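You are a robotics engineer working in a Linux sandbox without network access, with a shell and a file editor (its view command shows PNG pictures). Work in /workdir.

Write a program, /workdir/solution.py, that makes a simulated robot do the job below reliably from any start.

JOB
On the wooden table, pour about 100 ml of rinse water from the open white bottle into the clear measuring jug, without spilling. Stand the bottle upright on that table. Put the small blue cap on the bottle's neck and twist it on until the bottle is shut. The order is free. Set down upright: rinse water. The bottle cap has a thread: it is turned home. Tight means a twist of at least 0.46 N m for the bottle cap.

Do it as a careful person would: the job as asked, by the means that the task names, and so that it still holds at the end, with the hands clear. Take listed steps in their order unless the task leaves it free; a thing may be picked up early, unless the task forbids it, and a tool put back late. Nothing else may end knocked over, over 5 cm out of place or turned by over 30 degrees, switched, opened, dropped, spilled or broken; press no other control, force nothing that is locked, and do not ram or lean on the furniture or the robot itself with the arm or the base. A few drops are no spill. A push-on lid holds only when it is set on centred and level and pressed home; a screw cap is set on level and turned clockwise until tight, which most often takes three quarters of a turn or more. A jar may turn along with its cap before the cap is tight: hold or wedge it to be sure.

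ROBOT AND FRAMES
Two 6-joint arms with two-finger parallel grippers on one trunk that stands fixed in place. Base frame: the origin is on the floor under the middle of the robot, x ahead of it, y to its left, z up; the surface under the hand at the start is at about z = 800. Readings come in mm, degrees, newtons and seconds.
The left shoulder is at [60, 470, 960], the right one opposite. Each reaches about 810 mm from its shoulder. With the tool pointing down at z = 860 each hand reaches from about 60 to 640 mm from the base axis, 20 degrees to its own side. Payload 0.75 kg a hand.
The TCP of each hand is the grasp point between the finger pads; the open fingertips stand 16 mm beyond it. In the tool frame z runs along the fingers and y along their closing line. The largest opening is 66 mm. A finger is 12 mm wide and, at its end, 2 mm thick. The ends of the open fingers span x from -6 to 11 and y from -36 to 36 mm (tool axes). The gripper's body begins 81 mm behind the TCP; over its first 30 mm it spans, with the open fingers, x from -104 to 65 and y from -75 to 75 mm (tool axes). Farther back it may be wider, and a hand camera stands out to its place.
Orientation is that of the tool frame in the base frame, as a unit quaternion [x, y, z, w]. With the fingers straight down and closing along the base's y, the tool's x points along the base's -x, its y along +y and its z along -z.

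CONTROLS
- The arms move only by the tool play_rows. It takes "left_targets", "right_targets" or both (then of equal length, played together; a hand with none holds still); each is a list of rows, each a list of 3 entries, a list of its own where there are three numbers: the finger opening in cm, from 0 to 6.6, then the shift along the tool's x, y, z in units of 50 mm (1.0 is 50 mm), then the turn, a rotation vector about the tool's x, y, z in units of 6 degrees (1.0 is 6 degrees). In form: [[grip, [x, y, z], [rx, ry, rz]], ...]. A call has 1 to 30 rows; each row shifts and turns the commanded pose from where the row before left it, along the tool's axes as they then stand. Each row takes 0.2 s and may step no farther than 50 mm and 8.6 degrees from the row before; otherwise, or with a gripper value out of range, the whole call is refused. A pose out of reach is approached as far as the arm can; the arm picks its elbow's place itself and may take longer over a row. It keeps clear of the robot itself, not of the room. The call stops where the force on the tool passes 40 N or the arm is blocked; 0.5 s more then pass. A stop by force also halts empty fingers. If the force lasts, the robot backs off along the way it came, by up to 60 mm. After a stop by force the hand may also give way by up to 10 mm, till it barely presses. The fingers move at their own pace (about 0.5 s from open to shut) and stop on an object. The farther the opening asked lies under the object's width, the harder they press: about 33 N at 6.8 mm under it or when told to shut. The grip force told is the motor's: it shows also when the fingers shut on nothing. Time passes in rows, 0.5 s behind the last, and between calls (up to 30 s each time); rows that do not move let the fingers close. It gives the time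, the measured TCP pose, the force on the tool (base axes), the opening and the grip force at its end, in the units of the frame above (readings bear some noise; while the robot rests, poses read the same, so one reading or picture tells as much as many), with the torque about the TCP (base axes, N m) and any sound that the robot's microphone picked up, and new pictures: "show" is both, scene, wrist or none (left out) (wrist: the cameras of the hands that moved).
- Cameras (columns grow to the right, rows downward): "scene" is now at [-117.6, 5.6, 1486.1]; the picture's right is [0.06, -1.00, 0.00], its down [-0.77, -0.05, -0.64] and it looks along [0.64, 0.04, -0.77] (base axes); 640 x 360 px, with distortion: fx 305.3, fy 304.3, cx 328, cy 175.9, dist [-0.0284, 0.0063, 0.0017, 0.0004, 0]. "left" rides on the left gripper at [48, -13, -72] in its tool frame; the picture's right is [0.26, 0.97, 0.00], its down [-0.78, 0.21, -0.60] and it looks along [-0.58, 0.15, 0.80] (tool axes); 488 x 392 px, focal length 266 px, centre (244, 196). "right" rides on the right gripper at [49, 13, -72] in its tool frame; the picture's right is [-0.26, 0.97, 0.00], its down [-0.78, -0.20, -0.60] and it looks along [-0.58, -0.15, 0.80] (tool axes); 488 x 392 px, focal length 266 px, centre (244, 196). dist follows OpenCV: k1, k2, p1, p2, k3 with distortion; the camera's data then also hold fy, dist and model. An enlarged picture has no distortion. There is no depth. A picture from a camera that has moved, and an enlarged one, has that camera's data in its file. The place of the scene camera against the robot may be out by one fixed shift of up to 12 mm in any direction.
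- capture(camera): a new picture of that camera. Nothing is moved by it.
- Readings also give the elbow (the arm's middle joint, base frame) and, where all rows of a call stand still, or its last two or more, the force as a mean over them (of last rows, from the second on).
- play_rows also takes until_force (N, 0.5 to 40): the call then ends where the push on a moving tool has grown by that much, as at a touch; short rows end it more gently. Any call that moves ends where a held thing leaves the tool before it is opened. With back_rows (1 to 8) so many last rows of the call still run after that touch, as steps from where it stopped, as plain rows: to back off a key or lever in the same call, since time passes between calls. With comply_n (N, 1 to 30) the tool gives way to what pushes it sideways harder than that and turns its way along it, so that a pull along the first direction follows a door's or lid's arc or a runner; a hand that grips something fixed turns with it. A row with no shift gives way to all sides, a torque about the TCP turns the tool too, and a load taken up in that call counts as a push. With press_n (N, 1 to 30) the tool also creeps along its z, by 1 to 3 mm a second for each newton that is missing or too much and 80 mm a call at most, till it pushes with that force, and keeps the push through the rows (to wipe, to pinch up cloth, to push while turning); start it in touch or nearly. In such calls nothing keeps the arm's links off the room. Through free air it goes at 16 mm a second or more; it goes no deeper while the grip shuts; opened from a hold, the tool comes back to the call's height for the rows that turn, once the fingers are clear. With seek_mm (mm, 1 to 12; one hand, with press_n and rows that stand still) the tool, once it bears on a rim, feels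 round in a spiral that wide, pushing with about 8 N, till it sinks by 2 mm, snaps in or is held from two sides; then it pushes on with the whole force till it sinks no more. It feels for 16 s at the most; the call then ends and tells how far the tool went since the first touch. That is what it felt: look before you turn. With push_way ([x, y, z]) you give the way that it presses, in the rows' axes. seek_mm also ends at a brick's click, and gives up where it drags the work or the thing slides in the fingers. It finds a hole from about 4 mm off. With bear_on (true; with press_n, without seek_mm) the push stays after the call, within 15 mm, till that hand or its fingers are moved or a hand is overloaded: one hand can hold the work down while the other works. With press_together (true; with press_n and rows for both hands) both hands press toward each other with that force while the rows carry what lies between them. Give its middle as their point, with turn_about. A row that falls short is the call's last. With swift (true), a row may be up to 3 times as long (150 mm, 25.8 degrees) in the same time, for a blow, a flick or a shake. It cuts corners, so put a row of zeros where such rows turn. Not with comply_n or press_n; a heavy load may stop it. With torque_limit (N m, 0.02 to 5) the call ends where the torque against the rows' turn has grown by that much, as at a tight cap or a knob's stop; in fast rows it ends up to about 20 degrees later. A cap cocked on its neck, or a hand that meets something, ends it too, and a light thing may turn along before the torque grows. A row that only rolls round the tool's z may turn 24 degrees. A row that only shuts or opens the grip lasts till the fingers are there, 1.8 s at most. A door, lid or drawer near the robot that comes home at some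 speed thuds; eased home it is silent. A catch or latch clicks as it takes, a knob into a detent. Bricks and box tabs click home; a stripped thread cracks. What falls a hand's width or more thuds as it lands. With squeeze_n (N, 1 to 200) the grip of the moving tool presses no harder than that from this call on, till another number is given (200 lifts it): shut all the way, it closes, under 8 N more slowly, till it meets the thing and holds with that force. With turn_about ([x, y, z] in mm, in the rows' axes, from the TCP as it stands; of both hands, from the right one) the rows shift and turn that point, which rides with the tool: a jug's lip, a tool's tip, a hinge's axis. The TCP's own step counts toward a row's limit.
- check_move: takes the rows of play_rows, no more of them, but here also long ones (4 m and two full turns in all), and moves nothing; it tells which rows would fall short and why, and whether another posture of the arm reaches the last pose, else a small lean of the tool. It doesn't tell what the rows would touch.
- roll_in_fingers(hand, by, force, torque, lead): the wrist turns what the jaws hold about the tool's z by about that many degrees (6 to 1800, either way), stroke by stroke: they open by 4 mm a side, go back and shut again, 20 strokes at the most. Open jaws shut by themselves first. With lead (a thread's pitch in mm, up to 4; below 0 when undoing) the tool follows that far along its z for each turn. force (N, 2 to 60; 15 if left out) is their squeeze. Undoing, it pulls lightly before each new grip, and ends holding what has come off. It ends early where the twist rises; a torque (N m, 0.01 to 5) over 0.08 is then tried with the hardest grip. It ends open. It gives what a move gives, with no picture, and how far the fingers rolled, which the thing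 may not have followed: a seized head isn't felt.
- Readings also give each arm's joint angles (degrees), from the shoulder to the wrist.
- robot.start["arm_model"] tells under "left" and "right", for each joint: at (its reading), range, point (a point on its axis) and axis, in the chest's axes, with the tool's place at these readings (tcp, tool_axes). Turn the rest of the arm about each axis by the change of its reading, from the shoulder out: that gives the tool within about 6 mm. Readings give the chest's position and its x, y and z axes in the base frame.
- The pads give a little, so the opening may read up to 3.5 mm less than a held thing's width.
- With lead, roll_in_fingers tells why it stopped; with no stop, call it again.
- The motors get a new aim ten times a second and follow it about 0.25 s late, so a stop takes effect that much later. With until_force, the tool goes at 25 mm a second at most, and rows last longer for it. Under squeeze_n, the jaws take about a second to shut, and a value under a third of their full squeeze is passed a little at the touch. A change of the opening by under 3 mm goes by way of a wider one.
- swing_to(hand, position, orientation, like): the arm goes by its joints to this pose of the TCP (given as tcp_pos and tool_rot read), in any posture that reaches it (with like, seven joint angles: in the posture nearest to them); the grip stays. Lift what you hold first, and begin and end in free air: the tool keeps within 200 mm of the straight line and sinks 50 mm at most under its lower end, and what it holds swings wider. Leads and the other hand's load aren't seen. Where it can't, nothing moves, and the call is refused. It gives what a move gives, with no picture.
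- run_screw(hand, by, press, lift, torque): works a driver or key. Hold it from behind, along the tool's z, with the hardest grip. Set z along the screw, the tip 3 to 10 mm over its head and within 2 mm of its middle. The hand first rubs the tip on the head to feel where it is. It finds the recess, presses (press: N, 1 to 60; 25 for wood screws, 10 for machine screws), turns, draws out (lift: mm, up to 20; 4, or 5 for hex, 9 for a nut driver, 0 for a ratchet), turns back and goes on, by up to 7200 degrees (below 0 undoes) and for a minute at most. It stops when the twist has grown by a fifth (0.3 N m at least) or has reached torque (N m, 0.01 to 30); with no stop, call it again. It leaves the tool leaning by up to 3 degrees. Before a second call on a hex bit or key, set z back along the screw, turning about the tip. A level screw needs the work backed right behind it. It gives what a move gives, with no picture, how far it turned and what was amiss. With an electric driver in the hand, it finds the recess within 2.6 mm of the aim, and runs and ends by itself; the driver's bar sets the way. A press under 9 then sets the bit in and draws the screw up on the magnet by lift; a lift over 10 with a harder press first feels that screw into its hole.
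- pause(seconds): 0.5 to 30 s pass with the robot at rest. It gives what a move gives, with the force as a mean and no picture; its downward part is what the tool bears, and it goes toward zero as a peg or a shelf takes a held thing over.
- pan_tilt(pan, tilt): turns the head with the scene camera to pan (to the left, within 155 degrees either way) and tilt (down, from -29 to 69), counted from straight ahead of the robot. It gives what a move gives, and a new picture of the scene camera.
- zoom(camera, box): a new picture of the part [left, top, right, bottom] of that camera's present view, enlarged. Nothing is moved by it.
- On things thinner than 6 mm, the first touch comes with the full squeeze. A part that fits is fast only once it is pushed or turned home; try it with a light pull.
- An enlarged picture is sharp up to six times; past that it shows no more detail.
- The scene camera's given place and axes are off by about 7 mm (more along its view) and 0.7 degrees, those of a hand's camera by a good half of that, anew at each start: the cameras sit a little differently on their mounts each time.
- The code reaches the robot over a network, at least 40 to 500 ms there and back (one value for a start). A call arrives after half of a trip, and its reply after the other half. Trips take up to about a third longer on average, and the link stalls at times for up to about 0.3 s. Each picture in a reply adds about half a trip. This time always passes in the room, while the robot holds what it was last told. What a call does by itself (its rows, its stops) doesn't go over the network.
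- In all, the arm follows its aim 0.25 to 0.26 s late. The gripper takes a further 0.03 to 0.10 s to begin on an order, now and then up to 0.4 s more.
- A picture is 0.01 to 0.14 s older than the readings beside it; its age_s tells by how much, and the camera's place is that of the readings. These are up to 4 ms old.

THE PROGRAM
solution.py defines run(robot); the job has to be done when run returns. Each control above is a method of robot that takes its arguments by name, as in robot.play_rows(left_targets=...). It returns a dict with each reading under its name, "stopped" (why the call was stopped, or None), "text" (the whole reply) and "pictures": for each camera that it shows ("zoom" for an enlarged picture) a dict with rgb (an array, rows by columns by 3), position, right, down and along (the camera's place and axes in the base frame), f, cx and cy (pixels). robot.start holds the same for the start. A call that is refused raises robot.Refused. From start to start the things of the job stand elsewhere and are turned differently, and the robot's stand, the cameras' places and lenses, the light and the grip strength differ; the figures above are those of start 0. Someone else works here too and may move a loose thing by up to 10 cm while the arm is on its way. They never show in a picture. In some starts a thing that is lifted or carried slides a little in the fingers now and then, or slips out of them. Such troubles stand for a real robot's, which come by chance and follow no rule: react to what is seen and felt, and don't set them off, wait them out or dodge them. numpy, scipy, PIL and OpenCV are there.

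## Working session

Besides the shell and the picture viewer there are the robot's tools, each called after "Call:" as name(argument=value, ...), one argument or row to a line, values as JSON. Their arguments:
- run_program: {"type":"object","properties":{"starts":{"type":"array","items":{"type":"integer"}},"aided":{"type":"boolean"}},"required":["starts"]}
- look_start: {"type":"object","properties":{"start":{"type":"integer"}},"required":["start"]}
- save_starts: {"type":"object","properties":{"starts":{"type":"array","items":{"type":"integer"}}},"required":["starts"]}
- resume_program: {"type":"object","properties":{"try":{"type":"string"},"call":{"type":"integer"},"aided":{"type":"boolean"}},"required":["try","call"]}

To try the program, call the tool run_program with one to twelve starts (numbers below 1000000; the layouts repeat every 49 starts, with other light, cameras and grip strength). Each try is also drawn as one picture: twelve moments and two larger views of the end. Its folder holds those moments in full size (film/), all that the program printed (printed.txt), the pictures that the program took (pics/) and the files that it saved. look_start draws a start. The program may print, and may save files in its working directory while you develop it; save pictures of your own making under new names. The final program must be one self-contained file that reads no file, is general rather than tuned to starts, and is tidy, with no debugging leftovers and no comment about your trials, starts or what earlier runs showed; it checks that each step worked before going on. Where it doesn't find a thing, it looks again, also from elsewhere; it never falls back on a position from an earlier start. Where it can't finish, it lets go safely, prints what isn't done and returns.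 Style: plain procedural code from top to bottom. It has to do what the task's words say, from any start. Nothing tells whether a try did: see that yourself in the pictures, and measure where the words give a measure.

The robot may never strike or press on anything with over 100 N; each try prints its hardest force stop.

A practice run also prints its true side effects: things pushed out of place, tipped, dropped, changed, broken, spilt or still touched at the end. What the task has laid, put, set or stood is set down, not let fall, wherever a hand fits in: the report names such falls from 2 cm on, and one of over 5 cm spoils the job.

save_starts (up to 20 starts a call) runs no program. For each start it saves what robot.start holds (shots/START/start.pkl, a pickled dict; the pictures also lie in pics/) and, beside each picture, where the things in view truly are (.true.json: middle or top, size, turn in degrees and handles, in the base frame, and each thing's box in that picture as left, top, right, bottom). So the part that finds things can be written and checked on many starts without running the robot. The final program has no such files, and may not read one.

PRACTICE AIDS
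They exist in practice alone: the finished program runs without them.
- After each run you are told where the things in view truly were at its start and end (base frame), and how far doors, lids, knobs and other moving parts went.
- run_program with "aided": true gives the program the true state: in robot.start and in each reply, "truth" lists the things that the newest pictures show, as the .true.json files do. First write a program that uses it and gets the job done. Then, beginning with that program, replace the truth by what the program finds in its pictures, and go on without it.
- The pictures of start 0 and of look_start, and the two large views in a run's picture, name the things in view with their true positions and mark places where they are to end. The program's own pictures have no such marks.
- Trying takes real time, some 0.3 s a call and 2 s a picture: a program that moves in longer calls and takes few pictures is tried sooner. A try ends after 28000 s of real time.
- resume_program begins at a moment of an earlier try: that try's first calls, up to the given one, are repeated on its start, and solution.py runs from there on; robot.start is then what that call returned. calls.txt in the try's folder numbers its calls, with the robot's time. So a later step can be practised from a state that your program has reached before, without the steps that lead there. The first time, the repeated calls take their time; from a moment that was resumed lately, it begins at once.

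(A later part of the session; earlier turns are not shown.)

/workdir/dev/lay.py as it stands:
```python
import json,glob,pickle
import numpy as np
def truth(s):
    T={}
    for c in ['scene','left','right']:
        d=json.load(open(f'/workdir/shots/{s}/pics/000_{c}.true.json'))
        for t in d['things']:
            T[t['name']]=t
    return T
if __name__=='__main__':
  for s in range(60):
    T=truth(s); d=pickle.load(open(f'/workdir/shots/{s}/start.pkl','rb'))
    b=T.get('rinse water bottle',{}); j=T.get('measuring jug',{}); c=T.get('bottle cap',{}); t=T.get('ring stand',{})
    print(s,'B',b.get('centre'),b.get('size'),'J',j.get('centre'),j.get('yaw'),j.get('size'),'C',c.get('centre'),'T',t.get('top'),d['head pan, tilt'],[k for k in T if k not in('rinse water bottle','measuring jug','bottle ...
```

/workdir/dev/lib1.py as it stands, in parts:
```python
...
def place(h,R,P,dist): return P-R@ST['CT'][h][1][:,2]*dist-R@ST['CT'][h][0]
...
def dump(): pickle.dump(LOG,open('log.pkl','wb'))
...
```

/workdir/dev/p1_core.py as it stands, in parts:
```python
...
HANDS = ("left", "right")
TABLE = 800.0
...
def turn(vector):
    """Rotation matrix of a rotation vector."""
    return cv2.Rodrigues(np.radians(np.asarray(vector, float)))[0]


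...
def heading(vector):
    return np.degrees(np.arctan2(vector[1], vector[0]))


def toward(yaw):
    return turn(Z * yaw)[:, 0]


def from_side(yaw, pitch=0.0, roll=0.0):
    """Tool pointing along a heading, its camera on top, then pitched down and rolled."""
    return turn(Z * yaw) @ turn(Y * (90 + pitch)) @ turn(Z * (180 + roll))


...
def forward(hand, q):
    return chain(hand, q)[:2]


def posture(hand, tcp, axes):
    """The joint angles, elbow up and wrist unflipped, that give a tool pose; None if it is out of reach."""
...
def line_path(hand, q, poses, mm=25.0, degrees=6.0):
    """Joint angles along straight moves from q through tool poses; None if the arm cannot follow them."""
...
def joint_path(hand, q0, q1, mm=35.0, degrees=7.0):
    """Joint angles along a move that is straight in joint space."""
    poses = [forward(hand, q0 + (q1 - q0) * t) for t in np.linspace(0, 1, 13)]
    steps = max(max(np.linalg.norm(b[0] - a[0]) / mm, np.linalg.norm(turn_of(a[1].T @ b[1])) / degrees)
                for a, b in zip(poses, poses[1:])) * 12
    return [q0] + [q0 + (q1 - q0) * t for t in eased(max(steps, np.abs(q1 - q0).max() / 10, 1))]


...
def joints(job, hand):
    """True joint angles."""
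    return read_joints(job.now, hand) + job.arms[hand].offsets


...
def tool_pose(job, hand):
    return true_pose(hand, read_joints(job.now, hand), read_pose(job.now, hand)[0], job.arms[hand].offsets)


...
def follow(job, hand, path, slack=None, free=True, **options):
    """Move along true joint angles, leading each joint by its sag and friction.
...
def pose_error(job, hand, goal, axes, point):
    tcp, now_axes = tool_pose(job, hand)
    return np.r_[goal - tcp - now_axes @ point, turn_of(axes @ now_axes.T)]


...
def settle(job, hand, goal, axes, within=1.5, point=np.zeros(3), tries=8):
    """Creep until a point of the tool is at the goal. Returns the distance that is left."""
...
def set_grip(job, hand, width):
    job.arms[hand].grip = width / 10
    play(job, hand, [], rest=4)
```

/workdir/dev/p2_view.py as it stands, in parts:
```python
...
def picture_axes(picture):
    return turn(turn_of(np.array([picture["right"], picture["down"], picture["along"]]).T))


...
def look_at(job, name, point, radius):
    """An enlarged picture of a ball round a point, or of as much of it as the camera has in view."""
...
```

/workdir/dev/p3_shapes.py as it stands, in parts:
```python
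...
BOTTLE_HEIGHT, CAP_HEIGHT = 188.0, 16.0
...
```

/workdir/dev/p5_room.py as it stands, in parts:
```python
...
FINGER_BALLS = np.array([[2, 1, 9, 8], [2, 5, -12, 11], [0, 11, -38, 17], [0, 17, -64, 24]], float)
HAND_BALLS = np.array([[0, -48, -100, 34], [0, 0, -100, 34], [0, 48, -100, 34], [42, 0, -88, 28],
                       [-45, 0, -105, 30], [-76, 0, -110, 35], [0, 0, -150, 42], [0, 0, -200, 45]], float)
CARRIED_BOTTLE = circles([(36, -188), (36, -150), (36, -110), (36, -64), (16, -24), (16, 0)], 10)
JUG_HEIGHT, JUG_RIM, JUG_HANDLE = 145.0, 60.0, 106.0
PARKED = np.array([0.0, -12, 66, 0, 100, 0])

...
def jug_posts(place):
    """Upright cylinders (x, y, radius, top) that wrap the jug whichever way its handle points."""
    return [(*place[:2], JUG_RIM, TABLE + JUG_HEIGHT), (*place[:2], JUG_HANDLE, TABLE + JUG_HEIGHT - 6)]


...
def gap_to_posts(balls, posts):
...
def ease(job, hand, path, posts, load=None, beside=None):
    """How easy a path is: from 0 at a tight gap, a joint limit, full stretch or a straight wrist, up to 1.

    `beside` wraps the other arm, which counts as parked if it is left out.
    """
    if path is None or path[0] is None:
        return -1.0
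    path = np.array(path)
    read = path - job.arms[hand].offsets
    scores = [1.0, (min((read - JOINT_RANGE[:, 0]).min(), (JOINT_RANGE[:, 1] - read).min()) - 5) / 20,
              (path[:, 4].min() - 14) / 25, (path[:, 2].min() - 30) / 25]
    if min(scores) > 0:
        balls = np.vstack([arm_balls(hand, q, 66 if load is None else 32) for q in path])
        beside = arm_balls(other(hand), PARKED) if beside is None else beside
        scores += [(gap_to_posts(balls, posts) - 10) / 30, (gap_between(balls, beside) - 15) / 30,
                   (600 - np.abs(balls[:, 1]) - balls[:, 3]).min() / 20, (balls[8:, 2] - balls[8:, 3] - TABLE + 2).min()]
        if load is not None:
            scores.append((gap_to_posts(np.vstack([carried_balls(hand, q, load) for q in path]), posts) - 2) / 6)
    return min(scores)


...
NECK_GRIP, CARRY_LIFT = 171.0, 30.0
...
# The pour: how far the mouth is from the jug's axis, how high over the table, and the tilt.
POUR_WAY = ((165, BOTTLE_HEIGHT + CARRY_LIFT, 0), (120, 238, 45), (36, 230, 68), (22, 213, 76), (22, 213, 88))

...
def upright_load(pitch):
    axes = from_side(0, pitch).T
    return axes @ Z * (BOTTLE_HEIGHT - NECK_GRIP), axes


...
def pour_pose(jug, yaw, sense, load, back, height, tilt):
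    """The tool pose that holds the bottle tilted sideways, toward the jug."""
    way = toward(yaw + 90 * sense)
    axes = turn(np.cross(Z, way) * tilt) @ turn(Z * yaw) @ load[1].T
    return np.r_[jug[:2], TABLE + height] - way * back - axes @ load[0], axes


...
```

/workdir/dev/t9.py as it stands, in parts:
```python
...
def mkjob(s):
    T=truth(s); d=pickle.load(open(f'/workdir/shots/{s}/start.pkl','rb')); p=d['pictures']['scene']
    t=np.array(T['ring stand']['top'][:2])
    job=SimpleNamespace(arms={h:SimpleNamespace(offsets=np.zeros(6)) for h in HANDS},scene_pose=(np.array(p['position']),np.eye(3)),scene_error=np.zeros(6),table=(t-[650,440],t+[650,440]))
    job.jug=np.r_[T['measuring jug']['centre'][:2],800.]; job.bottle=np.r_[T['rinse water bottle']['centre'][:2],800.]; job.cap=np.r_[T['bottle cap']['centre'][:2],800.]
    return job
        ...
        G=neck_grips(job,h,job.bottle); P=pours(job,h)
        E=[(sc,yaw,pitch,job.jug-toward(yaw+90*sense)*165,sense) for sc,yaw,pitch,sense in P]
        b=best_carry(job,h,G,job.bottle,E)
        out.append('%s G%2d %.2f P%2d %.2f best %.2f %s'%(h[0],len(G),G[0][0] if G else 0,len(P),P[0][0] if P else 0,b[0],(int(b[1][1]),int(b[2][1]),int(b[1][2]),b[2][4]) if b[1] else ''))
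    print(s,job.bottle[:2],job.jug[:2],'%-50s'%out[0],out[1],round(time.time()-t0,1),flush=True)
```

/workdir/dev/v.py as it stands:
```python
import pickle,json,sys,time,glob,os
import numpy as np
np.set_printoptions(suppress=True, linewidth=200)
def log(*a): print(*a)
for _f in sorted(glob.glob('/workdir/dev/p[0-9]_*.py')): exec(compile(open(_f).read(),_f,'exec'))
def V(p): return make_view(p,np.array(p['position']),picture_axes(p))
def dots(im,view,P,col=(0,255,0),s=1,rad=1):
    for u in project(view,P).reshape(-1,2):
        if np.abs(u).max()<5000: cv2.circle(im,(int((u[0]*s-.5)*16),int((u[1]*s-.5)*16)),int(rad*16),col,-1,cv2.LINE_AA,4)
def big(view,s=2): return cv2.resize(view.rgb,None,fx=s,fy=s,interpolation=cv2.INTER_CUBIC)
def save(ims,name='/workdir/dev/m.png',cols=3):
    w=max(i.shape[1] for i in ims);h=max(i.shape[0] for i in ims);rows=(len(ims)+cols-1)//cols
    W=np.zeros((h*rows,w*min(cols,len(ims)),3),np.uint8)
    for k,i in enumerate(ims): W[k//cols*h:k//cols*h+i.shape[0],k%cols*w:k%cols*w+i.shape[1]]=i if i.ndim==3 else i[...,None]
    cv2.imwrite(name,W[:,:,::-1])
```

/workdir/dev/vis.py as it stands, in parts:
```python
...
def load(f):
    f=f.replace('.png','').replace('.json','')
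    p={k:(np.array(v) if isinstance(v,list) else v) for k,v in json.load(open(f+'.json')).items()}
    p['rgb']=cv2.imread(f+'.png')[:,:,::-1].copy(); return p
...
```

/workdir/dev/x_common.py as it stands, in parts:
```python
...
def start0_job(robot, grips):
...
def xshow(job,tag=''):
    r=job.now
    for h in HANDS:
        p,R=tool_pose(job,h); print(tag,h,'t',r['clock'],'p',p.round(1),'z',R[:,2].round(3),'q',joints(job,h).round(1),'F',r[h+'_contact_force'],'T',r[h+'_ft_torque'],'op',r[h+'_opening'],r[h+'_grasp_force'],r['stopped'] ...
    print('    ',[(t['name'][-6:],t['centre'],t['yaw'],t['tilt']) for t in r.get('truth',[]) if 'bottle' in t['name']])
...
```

View /workdir/dev/m.png

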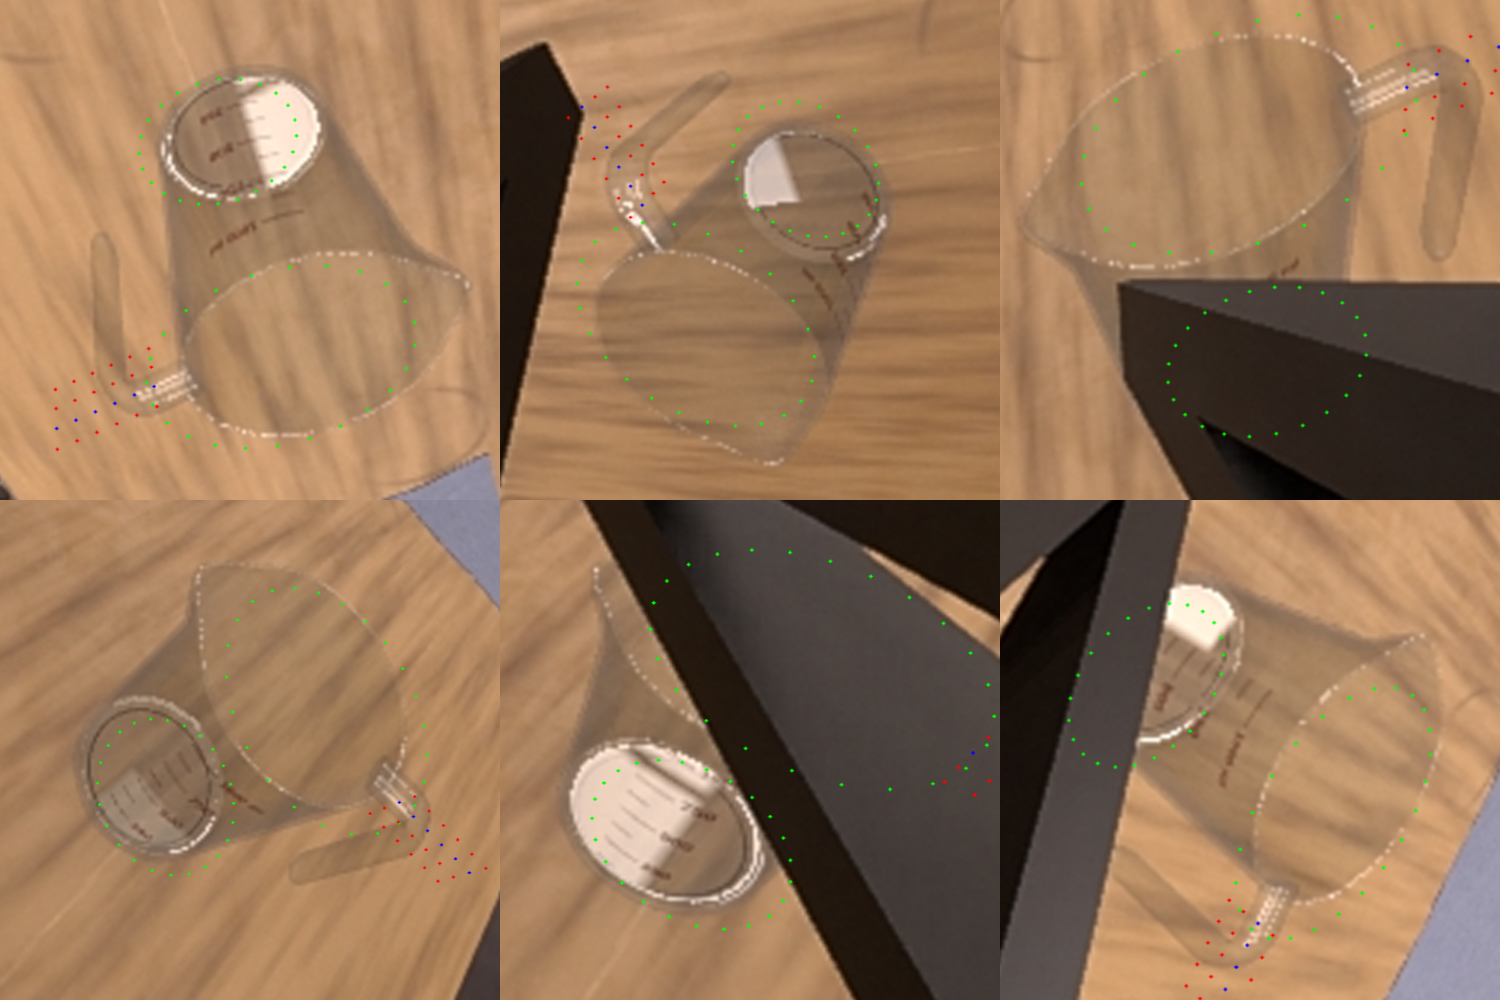

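```bash
cd /workdir/dev; python3 - <<'EOF'
s=open('p5_room.py').read()
s=s.replace("[[0, -48, -100, 34], [0, 0, -100, 34], [0, 48, -100, 34],","[[0, -49, -102, 31], [0, 0, -102, 31], [0, 49, -102, 31],")
s=s.replace("JUG_HEIGHT, JUG_RIM, JUG_HANDLE = 145.0, 60.0, 106.0\n","")
s=s.replace("return [(*place[:2], JUG_RIM, TABLE + JUG_HEIGHT), (*place[:2], JUG_HANDLE, TABLE + JUG_HEIGHT - 6)]","return [(*place[:2], 82, TABLE + 145), (*place[:2], 99, TABLE + 134)]")
s=s.replace("((165, BOTTLE_HEIGHT + CARRY_LIFT, 0), (120, 238, 45), (36, 230, 68), (22, 213, 76), (22, 213, 88))","((160, BOTTLE_HEIGHT + CARRY_LIFT, 0), (115, 240, 45), (32, 236, 68), (24, 232, 76), (24, 232, 88))")
s=s.replace("- way * back - axes @ load[0], axes","- way * back - toward(yaw) * 10 - axes @ load[0], axes")
s=s.replace("(gap_to_posts(balls, posts) - 10) / 30","(gap_to_posts(balls, posts) - 8) / 12")
s=s.replace("PARKED = np.array([0.0, -12, 66, 0, 100, 0])","PARKED = np.array([0.0, -12, 80, 0, 100, 0])")
open('p5_room.py','w').write(s)
s=open('t9.py').read()
s=s.replace("job.jug=np.r_[T['measuring jug']['centre'][:2],800.];","job.jug=np.r_[T['measuring jug']['centre'][:2],800.]-12.5*toward(T['measuring jug']['yaw']);")
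s=s.replace("np.r_[T['bottle cap']['centre'][:2],800.]","np.r_[t+[-430,130],800.]").replace("job.jug-toward(yaw+90*sense)*165","job.jug-toward(yaw+90*sense)*160-toward(yaw)*10").replace("job.jug[:2],'%","job.jug[:2].round(),'%")
open('t9.py','w').write(s)
EOF
python3 t9.py
```

```text
(array([ 375.99046983,  470.        , 1182.96488383]), array([[-0.9781476 ,  0.        ,  0.20791169],
       [ 0.        ,  1.        ,  0.        ],
       [-0.20791169,  0.        , -0.9781476 ]]))
0 [464.  37.] [ 717. -157.] l G38 1.00 P 0 0.00 best 0.00                      r G30 1.00 P 6 0.48 best 0.22 (61, 55, 0, -1) 2.5
1 [568.  61.] [ 696. -206.] l G32 1.00 P 0 0.00 best 0.00                      r G14 0.58 P 5 0.16 best 0.15 (56, 52, 0, -1) 1.7
2 [347.  49.] [ 415. -144.] l G50 1.00 P 5 0.55 best 0.37 (-35, -39, 0, -1)    r G19 1.00 P14 0.81 best 0.00  2.8
3 [418. -10.] [ 444. -259.] l G38 1.00 P 0 0.00 best 0.00                      r G24 1.00 P14 0.81 best 0.00  2.9
4 [457. -31.] [ 621. -111.] l G32 1.00 P 0 0.00 best 0.00                      r G32 1.00 P 7 0.81 best 0.18 (67, 52, 15, -1) 2.4
5 [285. 194.] [338. -58.] l G45 1.00 P 8 0.81 best 0.81 (-70, -72, 0, -1)    r G11 0.86 P19 0.81 best 0.03 (81, 106, 30, 1) 2.6
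6 [614. -35.] [ 543. -240.] l G 8 0.43 P 0 0.00 best 0.00                      r G10 0.83 P15 0.81 best 0.14 (8, -14, 30, -1) 2.0
7 [581.  84.] [ 608. -114.] l G30 1.00 P 1 0.13 best 0.13 (-26, -26, 0, -1)    r G 3 0.25 P 9 0.81 best 0.00  1.8
8 [481. -25.] [ 517. -237.] l G32 1.00 P 0 0.00 best 0.00                      r G20 1.00 P15 0.81 best 0.00  2.6
9 [454.  57.] [ 440. -135.] l G41 1.00 P 5 0.49 best 0.49 (-66, -67, 0, -1)    r G11 0.95 P19 0.81 best 0.00  2.9
10 [489. -91.] [ 504. -291.] l G20 0.80 P 0 0.00 best 0.00                      r G20 1.00 P 9 0.81 best 0.04 (-18, -17, 30, -1) 1.9
11 [544.  67.] [ 609. -199.] l G32 1.00 P 0 0.00 best 0.00                      r G14 0.71 P 9 0.81 best 0.33 (77, 46, 15, -1) 1.7
12 [626. -32.] [ 497. -154.] l G 6 0.31 P 3 0.50 best 0.17 (-31, -34, 0, -1)    r G 0 0.00 P21 0.81 best 0.00  2.2
13 [482. -24.] [ 439. -200.] l G32 1.00 P 3 0.45 best 0.45 (-39, -40, 0, -1)    r G13 1.00 P14 0.81 best 0.00  2.1
14 [536.  79.] [ 681. -213.] l G36 1.00 P 0 0.00 best 0.00                      r G16 0.67 P 4 0.42 best 0.30 (19, 2, 15, -1) 1.7
15 [453. 149.] [ 395. -113.] l G49 1.00 P 6 0.81 best 0.81 (-69, -70, 0, -1)    r G11 0.60 P21 0.81 best 0.18 (67, 86, 30, 1) 2.8
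16 [461.  34.] [ 613. -287.] l G38 1.00 P 0 0.00 best 0.00                      r G30 1.00 P 5 0.51 best 0.49 (81, 98, 0, -1) 1.9
17 [333.  88.] [ 407. -183.] l G52 1.00 P 4 0.53 best 0.52 (-34, -41, 0, -1)    r G27 1.00 P17 0.81 best 0.00  3.5
18 [562.  71.] [ 572. -142.] l G32 1.00 P 1 0.24 best 0.24 (-28, -30, 0, -1)    r G 6 0.55 P12 0.81 best 0.00  2.3
19 [341.  59.] [ 409. -284.] l G52 1.00 P 0 0.00 best 0.00                      r G38 1.00 P14 0.81 best 0.31 (112, 108, 30, 1) 3.9
20 [517.  59.] [ 504. -121.] l G35 1.00 P 4 0.53 best 0.52 (-21, -33, 0, -1)    r G 8 0.89 P12 0.81 best 0.00  2.7
21 [584.  75.] [ 479. -130.] l G32 1.00 P 4 0.48 best 0.47 (-27, -35, 0, -1)    r G 2 0.31 P21 0.81 best 0.00  3.2
22 [458. 121.] [573. -38.] l G46 1.00 P 6 0.50 best 0.50 (-11, -14, 0, -1)    r G14 0.77 P 8 0.81 best 0.13 (66, 60, 0, -1) 3.1
23 [577. 103.] [560. -72.] l G31 1.00 P 4 0.52 best 0.51 (-25, -27, 0, -1)    r G 0 0.00 P11 0.81 best 0.00  2.5
24 [672. 144.] [ 551. -206.] l G22 0.94 P 0 0.00 best 0.00                      r G 0 0.00 P16 0.81 best 0.00  2.1
25 [627. 181.] [464. -44.] l G31 1.00 P 6 0.81 best 0.81 (-57, -61, 0, -1)    r G 0 0.00 P10 0.81 best 0.00  2.8
26 [365. 137.] [ 413. -146.] l G52 1.00 P 5 0.55 best 0.55 (-67, -70, 0, -1)    r G24 0.95 P22 0.81 best 0.15 (103, 102, 30, 1) 3.8
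27 [ 439. -127.] [ 620. -240.] l G20 0.79 P 0 0.00 best 0.00                      r G42 1.00 P 6 0.54 best 0.54 (92, 92, 0, -1) 1.6
28 [634. 172.] [ 734. -218.] l G30 1.00 P 0 0.00 best 0.00                      r G 0 0.00 P 4 0.35 best 0.00  1.2
29 [466. -21.] [ 506. -181.] l G32 1.00 P 1 0.34 best 0.33 (-40, -35, 0, -1)    r G17 1.00 P14 0.81 best 0.00  2.9
30 [581. 148.] [ 692. -125.] l G36 1.00 P 0 0.00 best 0.00                      r G 0 0.00 P 8 0.63 best 0.00  1.7
31 [529. -26.] [ 679. -266.] l G28 0.95 P 0 0.00 best 0.00                      r G29 1.00 P 6 0.44 best 0.44 (-6, -1, 15, -1) 1.7
32 [604. 103.] [ 582. -132.] l G32 1.00 P 1 0.28 best 0.27 (-24, -29, 0, -1)    r G 0 0.00 P 8 0.81 best 0.00  1.9
33 [ 477. -165.] [ 648. -220.] l G 6 0.26 P 0 0.00 best 0.00                      r G43 1.00 P 6 0.81 best 0.27 (56, 43, 15, -1) 1.9
34 [639. 313.] [690. 139.] l G37 1.00 P10 0.52 best 0.51 (-35, -37, 0, -1)    r G 0 0.00 P 0 0.00 best 0.00  1.6
35 [612. -24.] [ 440. -269.] l G12 0.51 P 0 0.00 best 0.00                      r G16 0.78 P12 0.81 best 0.64 (68, 97, 15, 1) 2.0
36 [562.  52.] [ 699. -147.] l G32 1.00 P 0 0.00 best 0.00                      r G16 0.70 P 4 0.13 best 0.13 (16, 16, 0, -1) 1.4
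37 [543. 112.] [ 551. -190.] l G36 1.00 P 0 0.00 best 0.00                      r G 5 0.31 P15 0.81 best 0.12 (70, 49, 15, -1) 2.7
38 [370. -50.] [ 486. -264.] l G36 1.00 P 0 0.00 best 0.00                      r G33 1.00 P10 0.81 best 0.00  3.0
39 [413. -25.] [ 455. -273.] l G36 1.00 P 0 0.00 best 0.00                      r G27 1.00 P17 0.81 best 0.30 (71, 86, 30, -1) 3.2
40 [373.  29.] [ 337. -193.] l G44 1.00 P 5 0.43 best 0.43 (-74, -77, 0, -1)    r G21 1.00 P23 0.81 best 0.56 (127, 124, 0, 1) 2.8
41 [660.  74.] [ 431. -139.] l G20 0.75 P 5 0.50 best 0.49 (-63, -68, 0, -1)    r G 0 0.00 P14 0.81 best 0.00  2.0
42 [646. 172.] [ 581. -235.] l G30 1.00 P 0 0.00 best 0.00                      r G 0 0.00 P10 0.81 best 0.00  1.8
43 [418.  82.] [ 435. -101.] l G47 1.00 P 6 0.76 best 0.75 (-77, -66, 0, -1)    r G12 0.95 P12 0.81 best 0.00  2.5
44 [270. 174.] [ 399. -167.] l G46 1.00 P 5 0.43 best 0.41 (-24, -41, 0, -1)    r G28 0.96 P27 0.81 best 0.12 (111, 111, 30, -1) 5.8
45 [656. 124.] [ 522. -211.] l G24 0.95 P 0 0.00 best 0.00                      r G 0 0.00 P20 0.81 best 0.00  2.5
46 [617. 166.] [ 421. -143.] l G32 1.00 P 5 0.52 best 0.52 (-68, -69, 0, -1)    r G 0 0.00 P21 0.81 best 0.00  2.6
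47 [541. -72.] [ 344. -165.] l G15 0.69 P 5 0.69 best 0.68 (-68, -75, 0, -1)    r G14 0.95 P27 0.81 best 0.81 (89, 87, 0, 1) 2.8
48 [584.  28.] [ 594. -121.] l G26 0.95 P 1 0.26 best 0.26 (-30, -27, 0, -1)    r G 6 0.60 P 9 0.81 best 0.00  2.4
```

```bash
cd /workdir; cat > dev/e16.py <<'EOF'
def run(robot):
    job=start0_job(robot,{'left':6.6,'right':0}); h='right'
    globals()['log']=lambda *a:None
    job.lenses={g:SimpleNamespace(focal=np.array([265.8,265.8]),centre=np.array([244.,196]),size=np.array([488,392]),dist=None) for g in HANDS}
    r=robot.capture(camera='scene'); s=r['pictures']['scene']
    job.scene_pose=(np.array(s['position']),picture_axes(s)); job.scene_error=np.zeros(6)
    job.lenses['scene']=SimpleNamespace(focal=np.array([s['f'],s['fy']]),centre=np.array([s['cx'],s['cy']]),size=np.array([640,360]),dist=s['dist'])
    L=[]
    def snap(tag,cam,P,rad):
        v=look_at(job,cam,P,rad); L.append((tag,cam,v.rgb,v.position,v.axes,v.focal,v.centre,tool_pose(job,h),job.now['clock']))
    J=np.array([717.,-157,800]); B=np.array([463.,37,800]); pitch=0
    q=joints(job,'left'); print(q); q1=q-[20,20,0,0,0,0]
    P=np.array([560.,260,1130]); q2=posture('left',P,turn(Z*heading(J-P))@turn(Y*165)); print(q2)
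    follow(job,'left',joint_path('left',q,q1)+joint_path('left',q1,q2)[1:]); print(joints(job,'left'))
    set_grip(job,h,60)
    R=from_side(66,pitch); p=B+[0,0,171]
    settle(job,h,p,R,1.0); snap('open',h,B+[0,0,175],40)
    set_grip(job,h,0); xshow(job,'grip'); snap('grip',h,B+[0,0,175],40)
    def go(poses,mm,deg):
        q=joints(job,h); flip=lambda q:q+[0,0,0,180,-2*q[4],180]
        q0=posture(h,*tool_pose(job,h)); path=line_path(h,q0,poses,mm,deg)
        path=[q+(flip(a)-q+180)%360-180 for a in path] if q[4]<0 else path
        print(path[-1].round()); return follow(job,h,path)
    go([(p+Z*40,R)],10,5); settle(job,h,p+Z*30,R,4); xshow(job,'lift'); snap('lift',h,tool_pose(job,h)[0],40)
    yaw=52; load=upright_load(0); PP=lambda *s:pour_pose(J,yaw,-1,load,*s)
    go([PP(*POUR_WAY[0])],20,5); xshow(job,'ready'); snap('ready',h,tool_pose(job,h)[0],40)
    snap('empty','scene',J+Z*20,60); snap('empty','left',J+Z*20,60)
    go([PP(*s) for s in POUR_WAY[1:3]],15,4); settle(job,h,*PP(*POUR_WAY[2]),2.5); xshow(job,'68'); snap('68',h,tool_pose(job,h)[0],40)
    for a in (76,79,81):
        go([PP(24,232,a)],5,1); xshow(job,str(a))
        print(pose_error(job,h,*PP(24,232,a),np.zeros(3)))
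        for k in range(3):
            snap('%d'%a,'left',J+Z*120,140); snap('%d'%a,'left',J+Z*20,60)
            if k==0: snap('%d'%a,h,tool_pose(job,h)[0],60)
            if k==2: snap('%d'%a,'scene',J+Z*20,60)
            else: job.now=robot.pause(seconds=1.5)
    go([PP(*POUR_WAY[2])],8,3); job.now=robot.pause(seconds=2)
    snap('end','scene',J+Z*20,60);snap('end','left',J+Z*20,60);snap('end','left',J+Z*120,140)
    pickle.dump(L,open('log.pkl','wb'))
EOF
cat dev/p1_core.py dev/p2_view.py dev/p3_shapes.py dev/p5_room.py dev/x_common.py dev/e16.py > solution.py
```

```text
(no output)
```

Call:
resume_program(
  try="runs/009_start0",
  call=21,
  aided=true,
)

```text
start 0: the program crashed; ended at 38 s after 1 calls; force stops 0; side effects: water bottle is still touched; picture: runs/026_start0/film.png
truly, at the start (base frame, mm): rinse water bottle middle [464.0, 37.0, 894.0], turned -25.0 degrees; measuring jug middle [719.0, -169.0, 872.0], turned -81.0 degrees; ring stand top [850.0, 50.0, 800.0], turned -90.0 degrees; bottle cap middle [420.0, 180.0, 808.0], turned -90.0 degrees
truly, at the end (base frame, mm): rinse water bottle middle [463.0, 37.0, 894.0], turned -25.0 degrees; measuring jug middle [719.0, -169.0, 872.0], turned -81.0 degrees; ring stand top [850.0, 50.0, 800.0], turned -90.0 degrees; bottle cap middle [420.0, 180.0, 808.0], turned -90.0 degrees
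[  34.56    7.76  136.03  -30.66  -73.55 -162.12]
None
Traceback (most recent call last):
  File "solution.py", line 659, in run
    follow(job,'left',joint_path('left',q,q1)+joint_path('left',q1,q2)[1:]); print(joints(job,'left'))
                                              ~~~~~~~~~~^^^^^^^^^^^^^^
  File "solution.py", line 129, in joint_path
    poses = [forward(hand, q0 + (q1 - q0) * t) for t in np.linspace(0, 1, 13)]
                                 ~~~^~~~
TypeError: unsupported operand type(s) for -: 'NoneType' and 'float'
```

```bash
cd /workdir; d=$(ls -d runs/* | tail -1); echo $d; cat $d/printed.txt | cut -c1-250 | grep -v '^[a-z0-9]* left'
```

```text
runs/026_start0
[  34.56    7.76  136.03  -30.66  -73.55 -162.12]
None
Traceback (most recent call last):
  File "solution.py", line 659, in run
    follow(job,'left',joint_path('left',q,q1)+joint_path('left',q1,q2)[1:]); print(joints(job,'left'))
                                              ~~~~~~~~~~^^^^^^^^^^^^^^
  File "solution.py", line 129, in joint_path
    poses = [forward(hand, q0 + (q1 - q0) * t) for t in np.linspace(0, 1, 13)]
                                 ~~~^~~~
TypeError: unsupported operand type(s) for -: 'NoneType' and 'float'
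```

```bash
cd /workdir; sed -i 's/P=np.array(\[560.,260,1130\])/P=np.array([450.,230,1110])/' dev/e16.py; cat dev/p1_core.py dev/p2_view.py dev/p3_shapes.py dev/p5_room.py dev/x_common.py dev/e16.py > solution.py; cd dev; python3 -c "
from v import *
P=np.array([450.,230,1110]);J=np.array([717.,-157,800]);q2=posture('left',P,turn(Z*heading(J-P))@turn(Y*165));print(q2)
q1=np.array([14.56,-12.24,136.03,-30.66,-73.55,-162.12])
for q in joint_path('left',q1,q2)[::4]: print(forward('left',q)[0].round())
"
```

```text
[ 28.70090426  11.23368983  67.16466359   6.68082928  88.15182753 -26.12389728]
[ 406.  279. 1205.]
[ 465.  277. 1196.]
[ 517.  278. 1181.]
[ 551.  279. 1162.]
[ 565.  275. 1140.]
[ 559.  266. 1120.]
[ 534.  253. 1107.]
[ 494.  239. 1103.]
[ 450.  230. 1110.]
```

Call:
resume_program(
  try="runs/009_start0",
  call=21,
  aided=true,
)

```text
start 0: the program ran to its end; ended at 105 s after 63 calls; force stops 0; side effects: water bottle tipped; water bottle is still touched; picture: runs/027_start0/film.png
truly, at the start (base frame, mm): rinse water bottle middle [464.0, 37.0, 894.0], turned -25.0 degrees; measuring jug middle [719.0, -169.0, 872.0], turned -81.0 degrees; ring stand top [850.0, 50.0, 800.0], turned -90.0 degrees; bottle cap middle [420.0, 180.0, 808.0], turned -90.0 degrees
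truly, at the end (base frame, mm): rinse water bottle middle [607.0, -87.0, 996.0], turned -40.0 degrees; measuring jug middle [719.0, -169.0, 872.0], turned -81.0 degrees; ring stand top [850.0, 50.0, 800.0], turned -90.0 degrees; bottle cap middle [420.0, 180.0, 808.0], turned -90.0 degrees
4 -0.199 -0.972] q [ 28.7  12.6  66.7   6.6  88.8 -26.3] F [-4.4, 4.2, -2.6] T [-0.01, -0.12, -0.03] op 65.8 0.1 None 
ready right t 66.9 p [ 583.4  -66.4 1008. ] z [0.609 0.793 0.019] q [  31.3   35.1   88.7  -34.   -40.1 -152. ] F [-17.5, -8.0, -1.7] T [0.27, -0.25, 0.09] op 29.2 30.0 None 
     [('bottle', [581.0, -66.0, 927.0], -39.0, 2), ('le cap', [420.0, 180.0, 808.0], -90.0, 0)]
[ 20.  42.  71. -59. -39. -60.]
68 left t 74.0 p [ 451.4  228.6 1100.9] z [ 0.121 -0.2   -0.972] q [ 28.8  12.7  66.6   6.7  88.9 -26.3] F [-3.8, 1.7, -1.1] T [-0.01, -0.06, -0.03] op 65.8 0.0 None 
68 right t 74.0 p [ 674.  -135.5 1029.1] z [ 0.62   0.785 -0.003] q [ 19.9  41.8  70.7 -58.5 -38.1 -60.7] F [-19.1, -7.3, -1.4] T [-0.38, -0.67, 0.34] op 28.5 32.8 None 
     [('bottle', [609.0, -87.0, 997.0], -39.0, 67), ('le cap', [420.0, 180.0, 808.0], -90.0, 0)]
[ 19.  43.  69. -60. -39. -51.]
76 left t 77.3 p [ 451.4  228.5 1100.7] z [ 0.121 -0.2   -0.972] q [ 28.8  12.7  66.6   6.7  88.9 -26.3] F [-2.4, 2.1, -1.3] T [-0.02, -0.08, -0.02] op 65.8 0.1 None 
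76 right t 77.3 p [ 678.4 -140.8 1029. ] z [0.615 0.789 0.002] q [ 19.1  42.4  69.7 -59.7 -39.  -51.4] F [-15.4, -5.3, -1.0] T [-0.63, -0.32, -0.1] op 28.5 32.9 None 
     [('bottle', [609.0, -90.0, 1008.0], -37.0, 75), ('le cap', [420.0, 180.0, 808.0], -90.0, 0)]
[ 0.54814905  0.84810238 -1.06593124  0.24282833  0.50653976 -0.06385099]
[ 19.  42.  69. -60. -39. -48.]
79 left t 85.4 p [ 451.5  228.6 1100.3] z [ 0.12  -0.199 -0.973] q [ 28.8  12.8  66.6   6.7  88.9 -26.3] F [-2.3, 1.1, -0.8] T [0.03, -0.07, -0.03] op 65.8 0.0 None 
79 right t 85.4 p [ 679.5 -140.1 1029.1] z [ 0.615  0.788 -0.003] q [ 19.1  42.6  69.1 -60.5 -38.6 -47.4] F [-7.8, -3.1, -1.6] T [-0.41, -0.49, 0.19] op 28.5 32.9 None 
     [('bottle', [610.0, -89.0, 1013.0], -38.0, 78), ('le cap', [420.0, 180.0, 808.0], -90.0, 0)]
[-0.69969111  0.26449779 -0.38259308  0.38547952  0.19305563 -0.04126288]
[ 19.  42.  69. -60. -39. -46.]
81 left t 93.4 p [ 451.6  228.4 1100. ] z [ 0.118 -0.199 -0.973] q [ 28.8  12.9  66.6   6.7  88.9 -26.3] F [-1.5, 2.1, -0.3] T [0.0, -0.01, -0.03] op 65.8 0.0 None 
81 right t 93.4 p [ 678.7 -139.5 1027.8] z [0.616 0.788 0.001] q [ 19.2  42.6  69.4 -59.7 -38.8 -46. ] F [19.0, 5.7, -7.2] T [-0.59, -0.33, -0.15] op 28.5 32.8 None 
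     [('bottle', [608.0, -88.0, 1015.0], -37.0, 80), ('le cap', [420.0, 180.0, 808.0], -90.0, 0)]
[ 0.02908886 -0.27347257  1.55401947  0.05837753  0.21158746 -0.00434186]
[ 20.  42.  71. -59. -39. -60.]
```

```bash
cd /workdir; d=$(ls -d runs/* | tail -1); echo $d; cat $d/printed.txt | cut -c1-250 | grep -v '^[a-z0-9]* left'
```

```text
runs/027_start0
[  34.56    7.76  136.03  -30.66  -73.55 -162.12]
[ 28.70090426  11.23368983  67.16466359   6.68082928  88.15182753 -26.12389728]
[ 28.56  12.36  67.13   6.64  88.75 -26.32]
grip right t 60.3 p [462.4  37.4 972.8] z [0.404 0.915 0.006] q [  45.2   36.7   93.3  -30.6  -44.6 -157.4] F [1.9, 2.6, 0.3] T [0.26, -0.15, 0.1] op 30.1 33.1 None 
     [('bottle', [462.0, 38.0, 894.0], -25.0, 1), ('le cap', [420.0, 180.0, 808.0], -90.0, 0)]
[  45.   32.   93.  -34.  -40. -153.]
lift right t 63.7 p [ 463.7   36.5 1001.7] z [ 0.409  0.913 -0.005] q [  45.2   33.1   92.8  -32.9  -40.4 -153.9] F [1.7, 0.6, -12.5] T [-0.35, 0.09, -0.01] op 30.1 32.9 None 
     [('bottle', [463.0, 37.0, 923.0], -25.0, 1), ('le cap', [420.0, 180.0, 808.0], -90.0, 0)]
[  32.   35.   89.  -34.  -39. -153.]
ready right t 66.9 p [ 583.4  -66.4 1008. ] z [0.609 0.793 0.019] q [  31.3   35.1   88.7  -34.   -40.1 -152. ] F [-17.5, -8.0, -1.7] T [0.27, -0.25, 0.09] op 29.2 30.0 None 
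     [('bottle', [581.0, -66.0, 927.0], -39.0, 2), ('le cap', [420.0, 180.0, 808.0], -90.0, 0)]
[ 20.  42.  71. -59. -39. -60.]
68 right t 74.0 p [ 674.  -135.5 1029.1] z [ 0.62   0.785 -0.003] q [ 19.9  41.8  70.7 -58.5 -38.1 -60.7] F [-19.1, -7.3, -1.4] T [-0.38, -0.67, 0.34] op 28.5 32.8 None 
     [('bottle', [609.0, -87.0, 997.0], -39.0, 67), ('le cap', [420.0, 180.0, 808.0], -90.0, 0)]
[ 19.  43.  69. -60. -39. -51.]
76 right t 77.3 p [ 678.4 -140.8 1029. ] z [0.615 0.789 0.002] q [ 19.1  42.4  69.7 -59.7 -39.  -51.4] F [-15.4, -5.3, -1.0] T [-0.63, -0.32, -0.1] op 28.5 32.9 None 
     [('bottle', [609.0, -90.0, 1008.0], -37.0, 75), ('le cap', [420.0, 180.0, 808.0], -90.0, 0)]
[ 0.54814905  0.84810238 -1.06593124  0.24282833  0.50653976 -0.06385099]
[ 19.  42.  69. -60. -39. -48.]
79 right t 85.4 p [ 679.5 -140.1 1029.1] z [ 0.615  0.788 -0.003] q [ 19.1  42.6  69.1 -60.5 -38.6 -47.4] F [-7.8, -3.1, -1.6] T [-0.41, -0.49, 0.19] op 28.5 32.9 None 
     [('bottle', [610.0, -89.0, 1013.0], -38.0, 78), ('le cap', [420.0, 180.0, 808.0], -90.0, 0)]
[-0.69969111  0.26449779 -0.38259308  0.38547952  0.19305563 -0.04126288]
[ 19.  42.  69. -60. -39. -46.]
81 right t 93.4 p [ 678.7 -139.5 1027.8] z [0.616 0.788 0.001] q [ 19.2  42.6  69.4 -59.7 -38.8 -46. ] F [19.0, 5.7, -7.2] T [-0.59, -0.33, -0.15] op 28.5 32.8 None 
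     [('bottle', [608.0, -88.0, 1015.0], -37.0, 80), ('le cap', [420.0, 180.0, 808.0], -90.0, 0)]
[ 0.02908886 -0.27347257  1.55401947  0.05837753  0.21158746 -0.00434186]
[ 20.  42.  71. -59. -39. -60.]
```

```bash
cd /workdir/dev; python3 - <<'EOF'
from v import *
L=pickle.load(open('../runs/027_start0/log.pkl','rb'))
ims=[]
for i,l in enumerate(L):
    print(i,l[0],l[1],l[2].shape,l[5][0].round(),l[-1])
def lab(i):
    l=L[i]; im=cv2.resize(l[2],(400,int(400*l[2].shape[0]/l[2].shape[1])),interpolation=cv2.INTER_AREA); cv2.putText(im,'%s %s %.0f'%(l[0],l[1],l[-1]),(3,15),0,.5,(255,255,0)); return im
save([lab(i) for i,l in enumerate(L) if l[1]=='left' and l[5][0]>1500 or l[1]=='scene'],cols=4)
save([lab(i) for i,l in enumerate(L) if l[1]=='left' and l[5][0]<1500 or l[1]=='right'],'/workdir/dev/m1.png',cols=5)
EOF
```

```text
0 open right (392, 488, 3) 410.0 58.3
1 grip right (392, 488, 3) 414.0 60.3
2 lift right (392, 488, 3) 421.0 63.7
3 ready right (392, 488, 3) 421.0 66.9
4 empty scene (358, 640, 3) 1795.0 66.9
5 empty left (392, 488, 3) 1579.0 66.9
6 68 right (392, 488, 3) 421.0 74.0
7 76 left (392, 488, 3) 766.0 77.3
8 76 left (392, 488, 3) 1582.0 77.3
9 76 right (392, 488, 3) 281.0 77.3
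10 76 left (392, 488, 3) 768.0 80.1
11 76 left (392, 488, 3) 1582.0 80.1
12 76 left (392, 488, 3) 768.0 82.7
13 76 left (392, 488, 3) 1579.0 82.7
14 76 scene (358, 640, 3) 1795.0 82.7
15 79 left (392, 488, 3) 768.0 85.4
16 79 left (392, 488, 3) 1579.0 85.4
17 79 right (392, 488, 3) 281.0 85.4
18 79 left (392, 488, 3) 766.0 88.3
19 79 left (392, 488, 3) 1579.0 88.3
20 79 left (392, 488, 3) 766.0 90.8
21 79 left (392, 488, 3) 1579.0 90.8
22 79 scene (358, 640, 3) 1795.0 90.8
23 81 left (392, 488, 3) 766.0 93.4
24 81 left (392, 488, 3) 1582.0 93.4
25 81 right (392, 488, 3) 281.0 93.4
26 81 left (392, 488, 3) 766.0 96.3
27 81 left (392, 488, 3) 1582.0 96.3
28 81 left (392, 488, 3) 766.0 98.9
29 81 left (392, 488, 3) 1582.0 98.9
30 81 scene (358, 640, 3) 1795.0 98.9
31 end scene (358, 640, 3) 1795.0 104.4
32 end left (392, 488, 3) 1602.0 104.4
33 end left (392, 488, 3) 766.0 104.4
```

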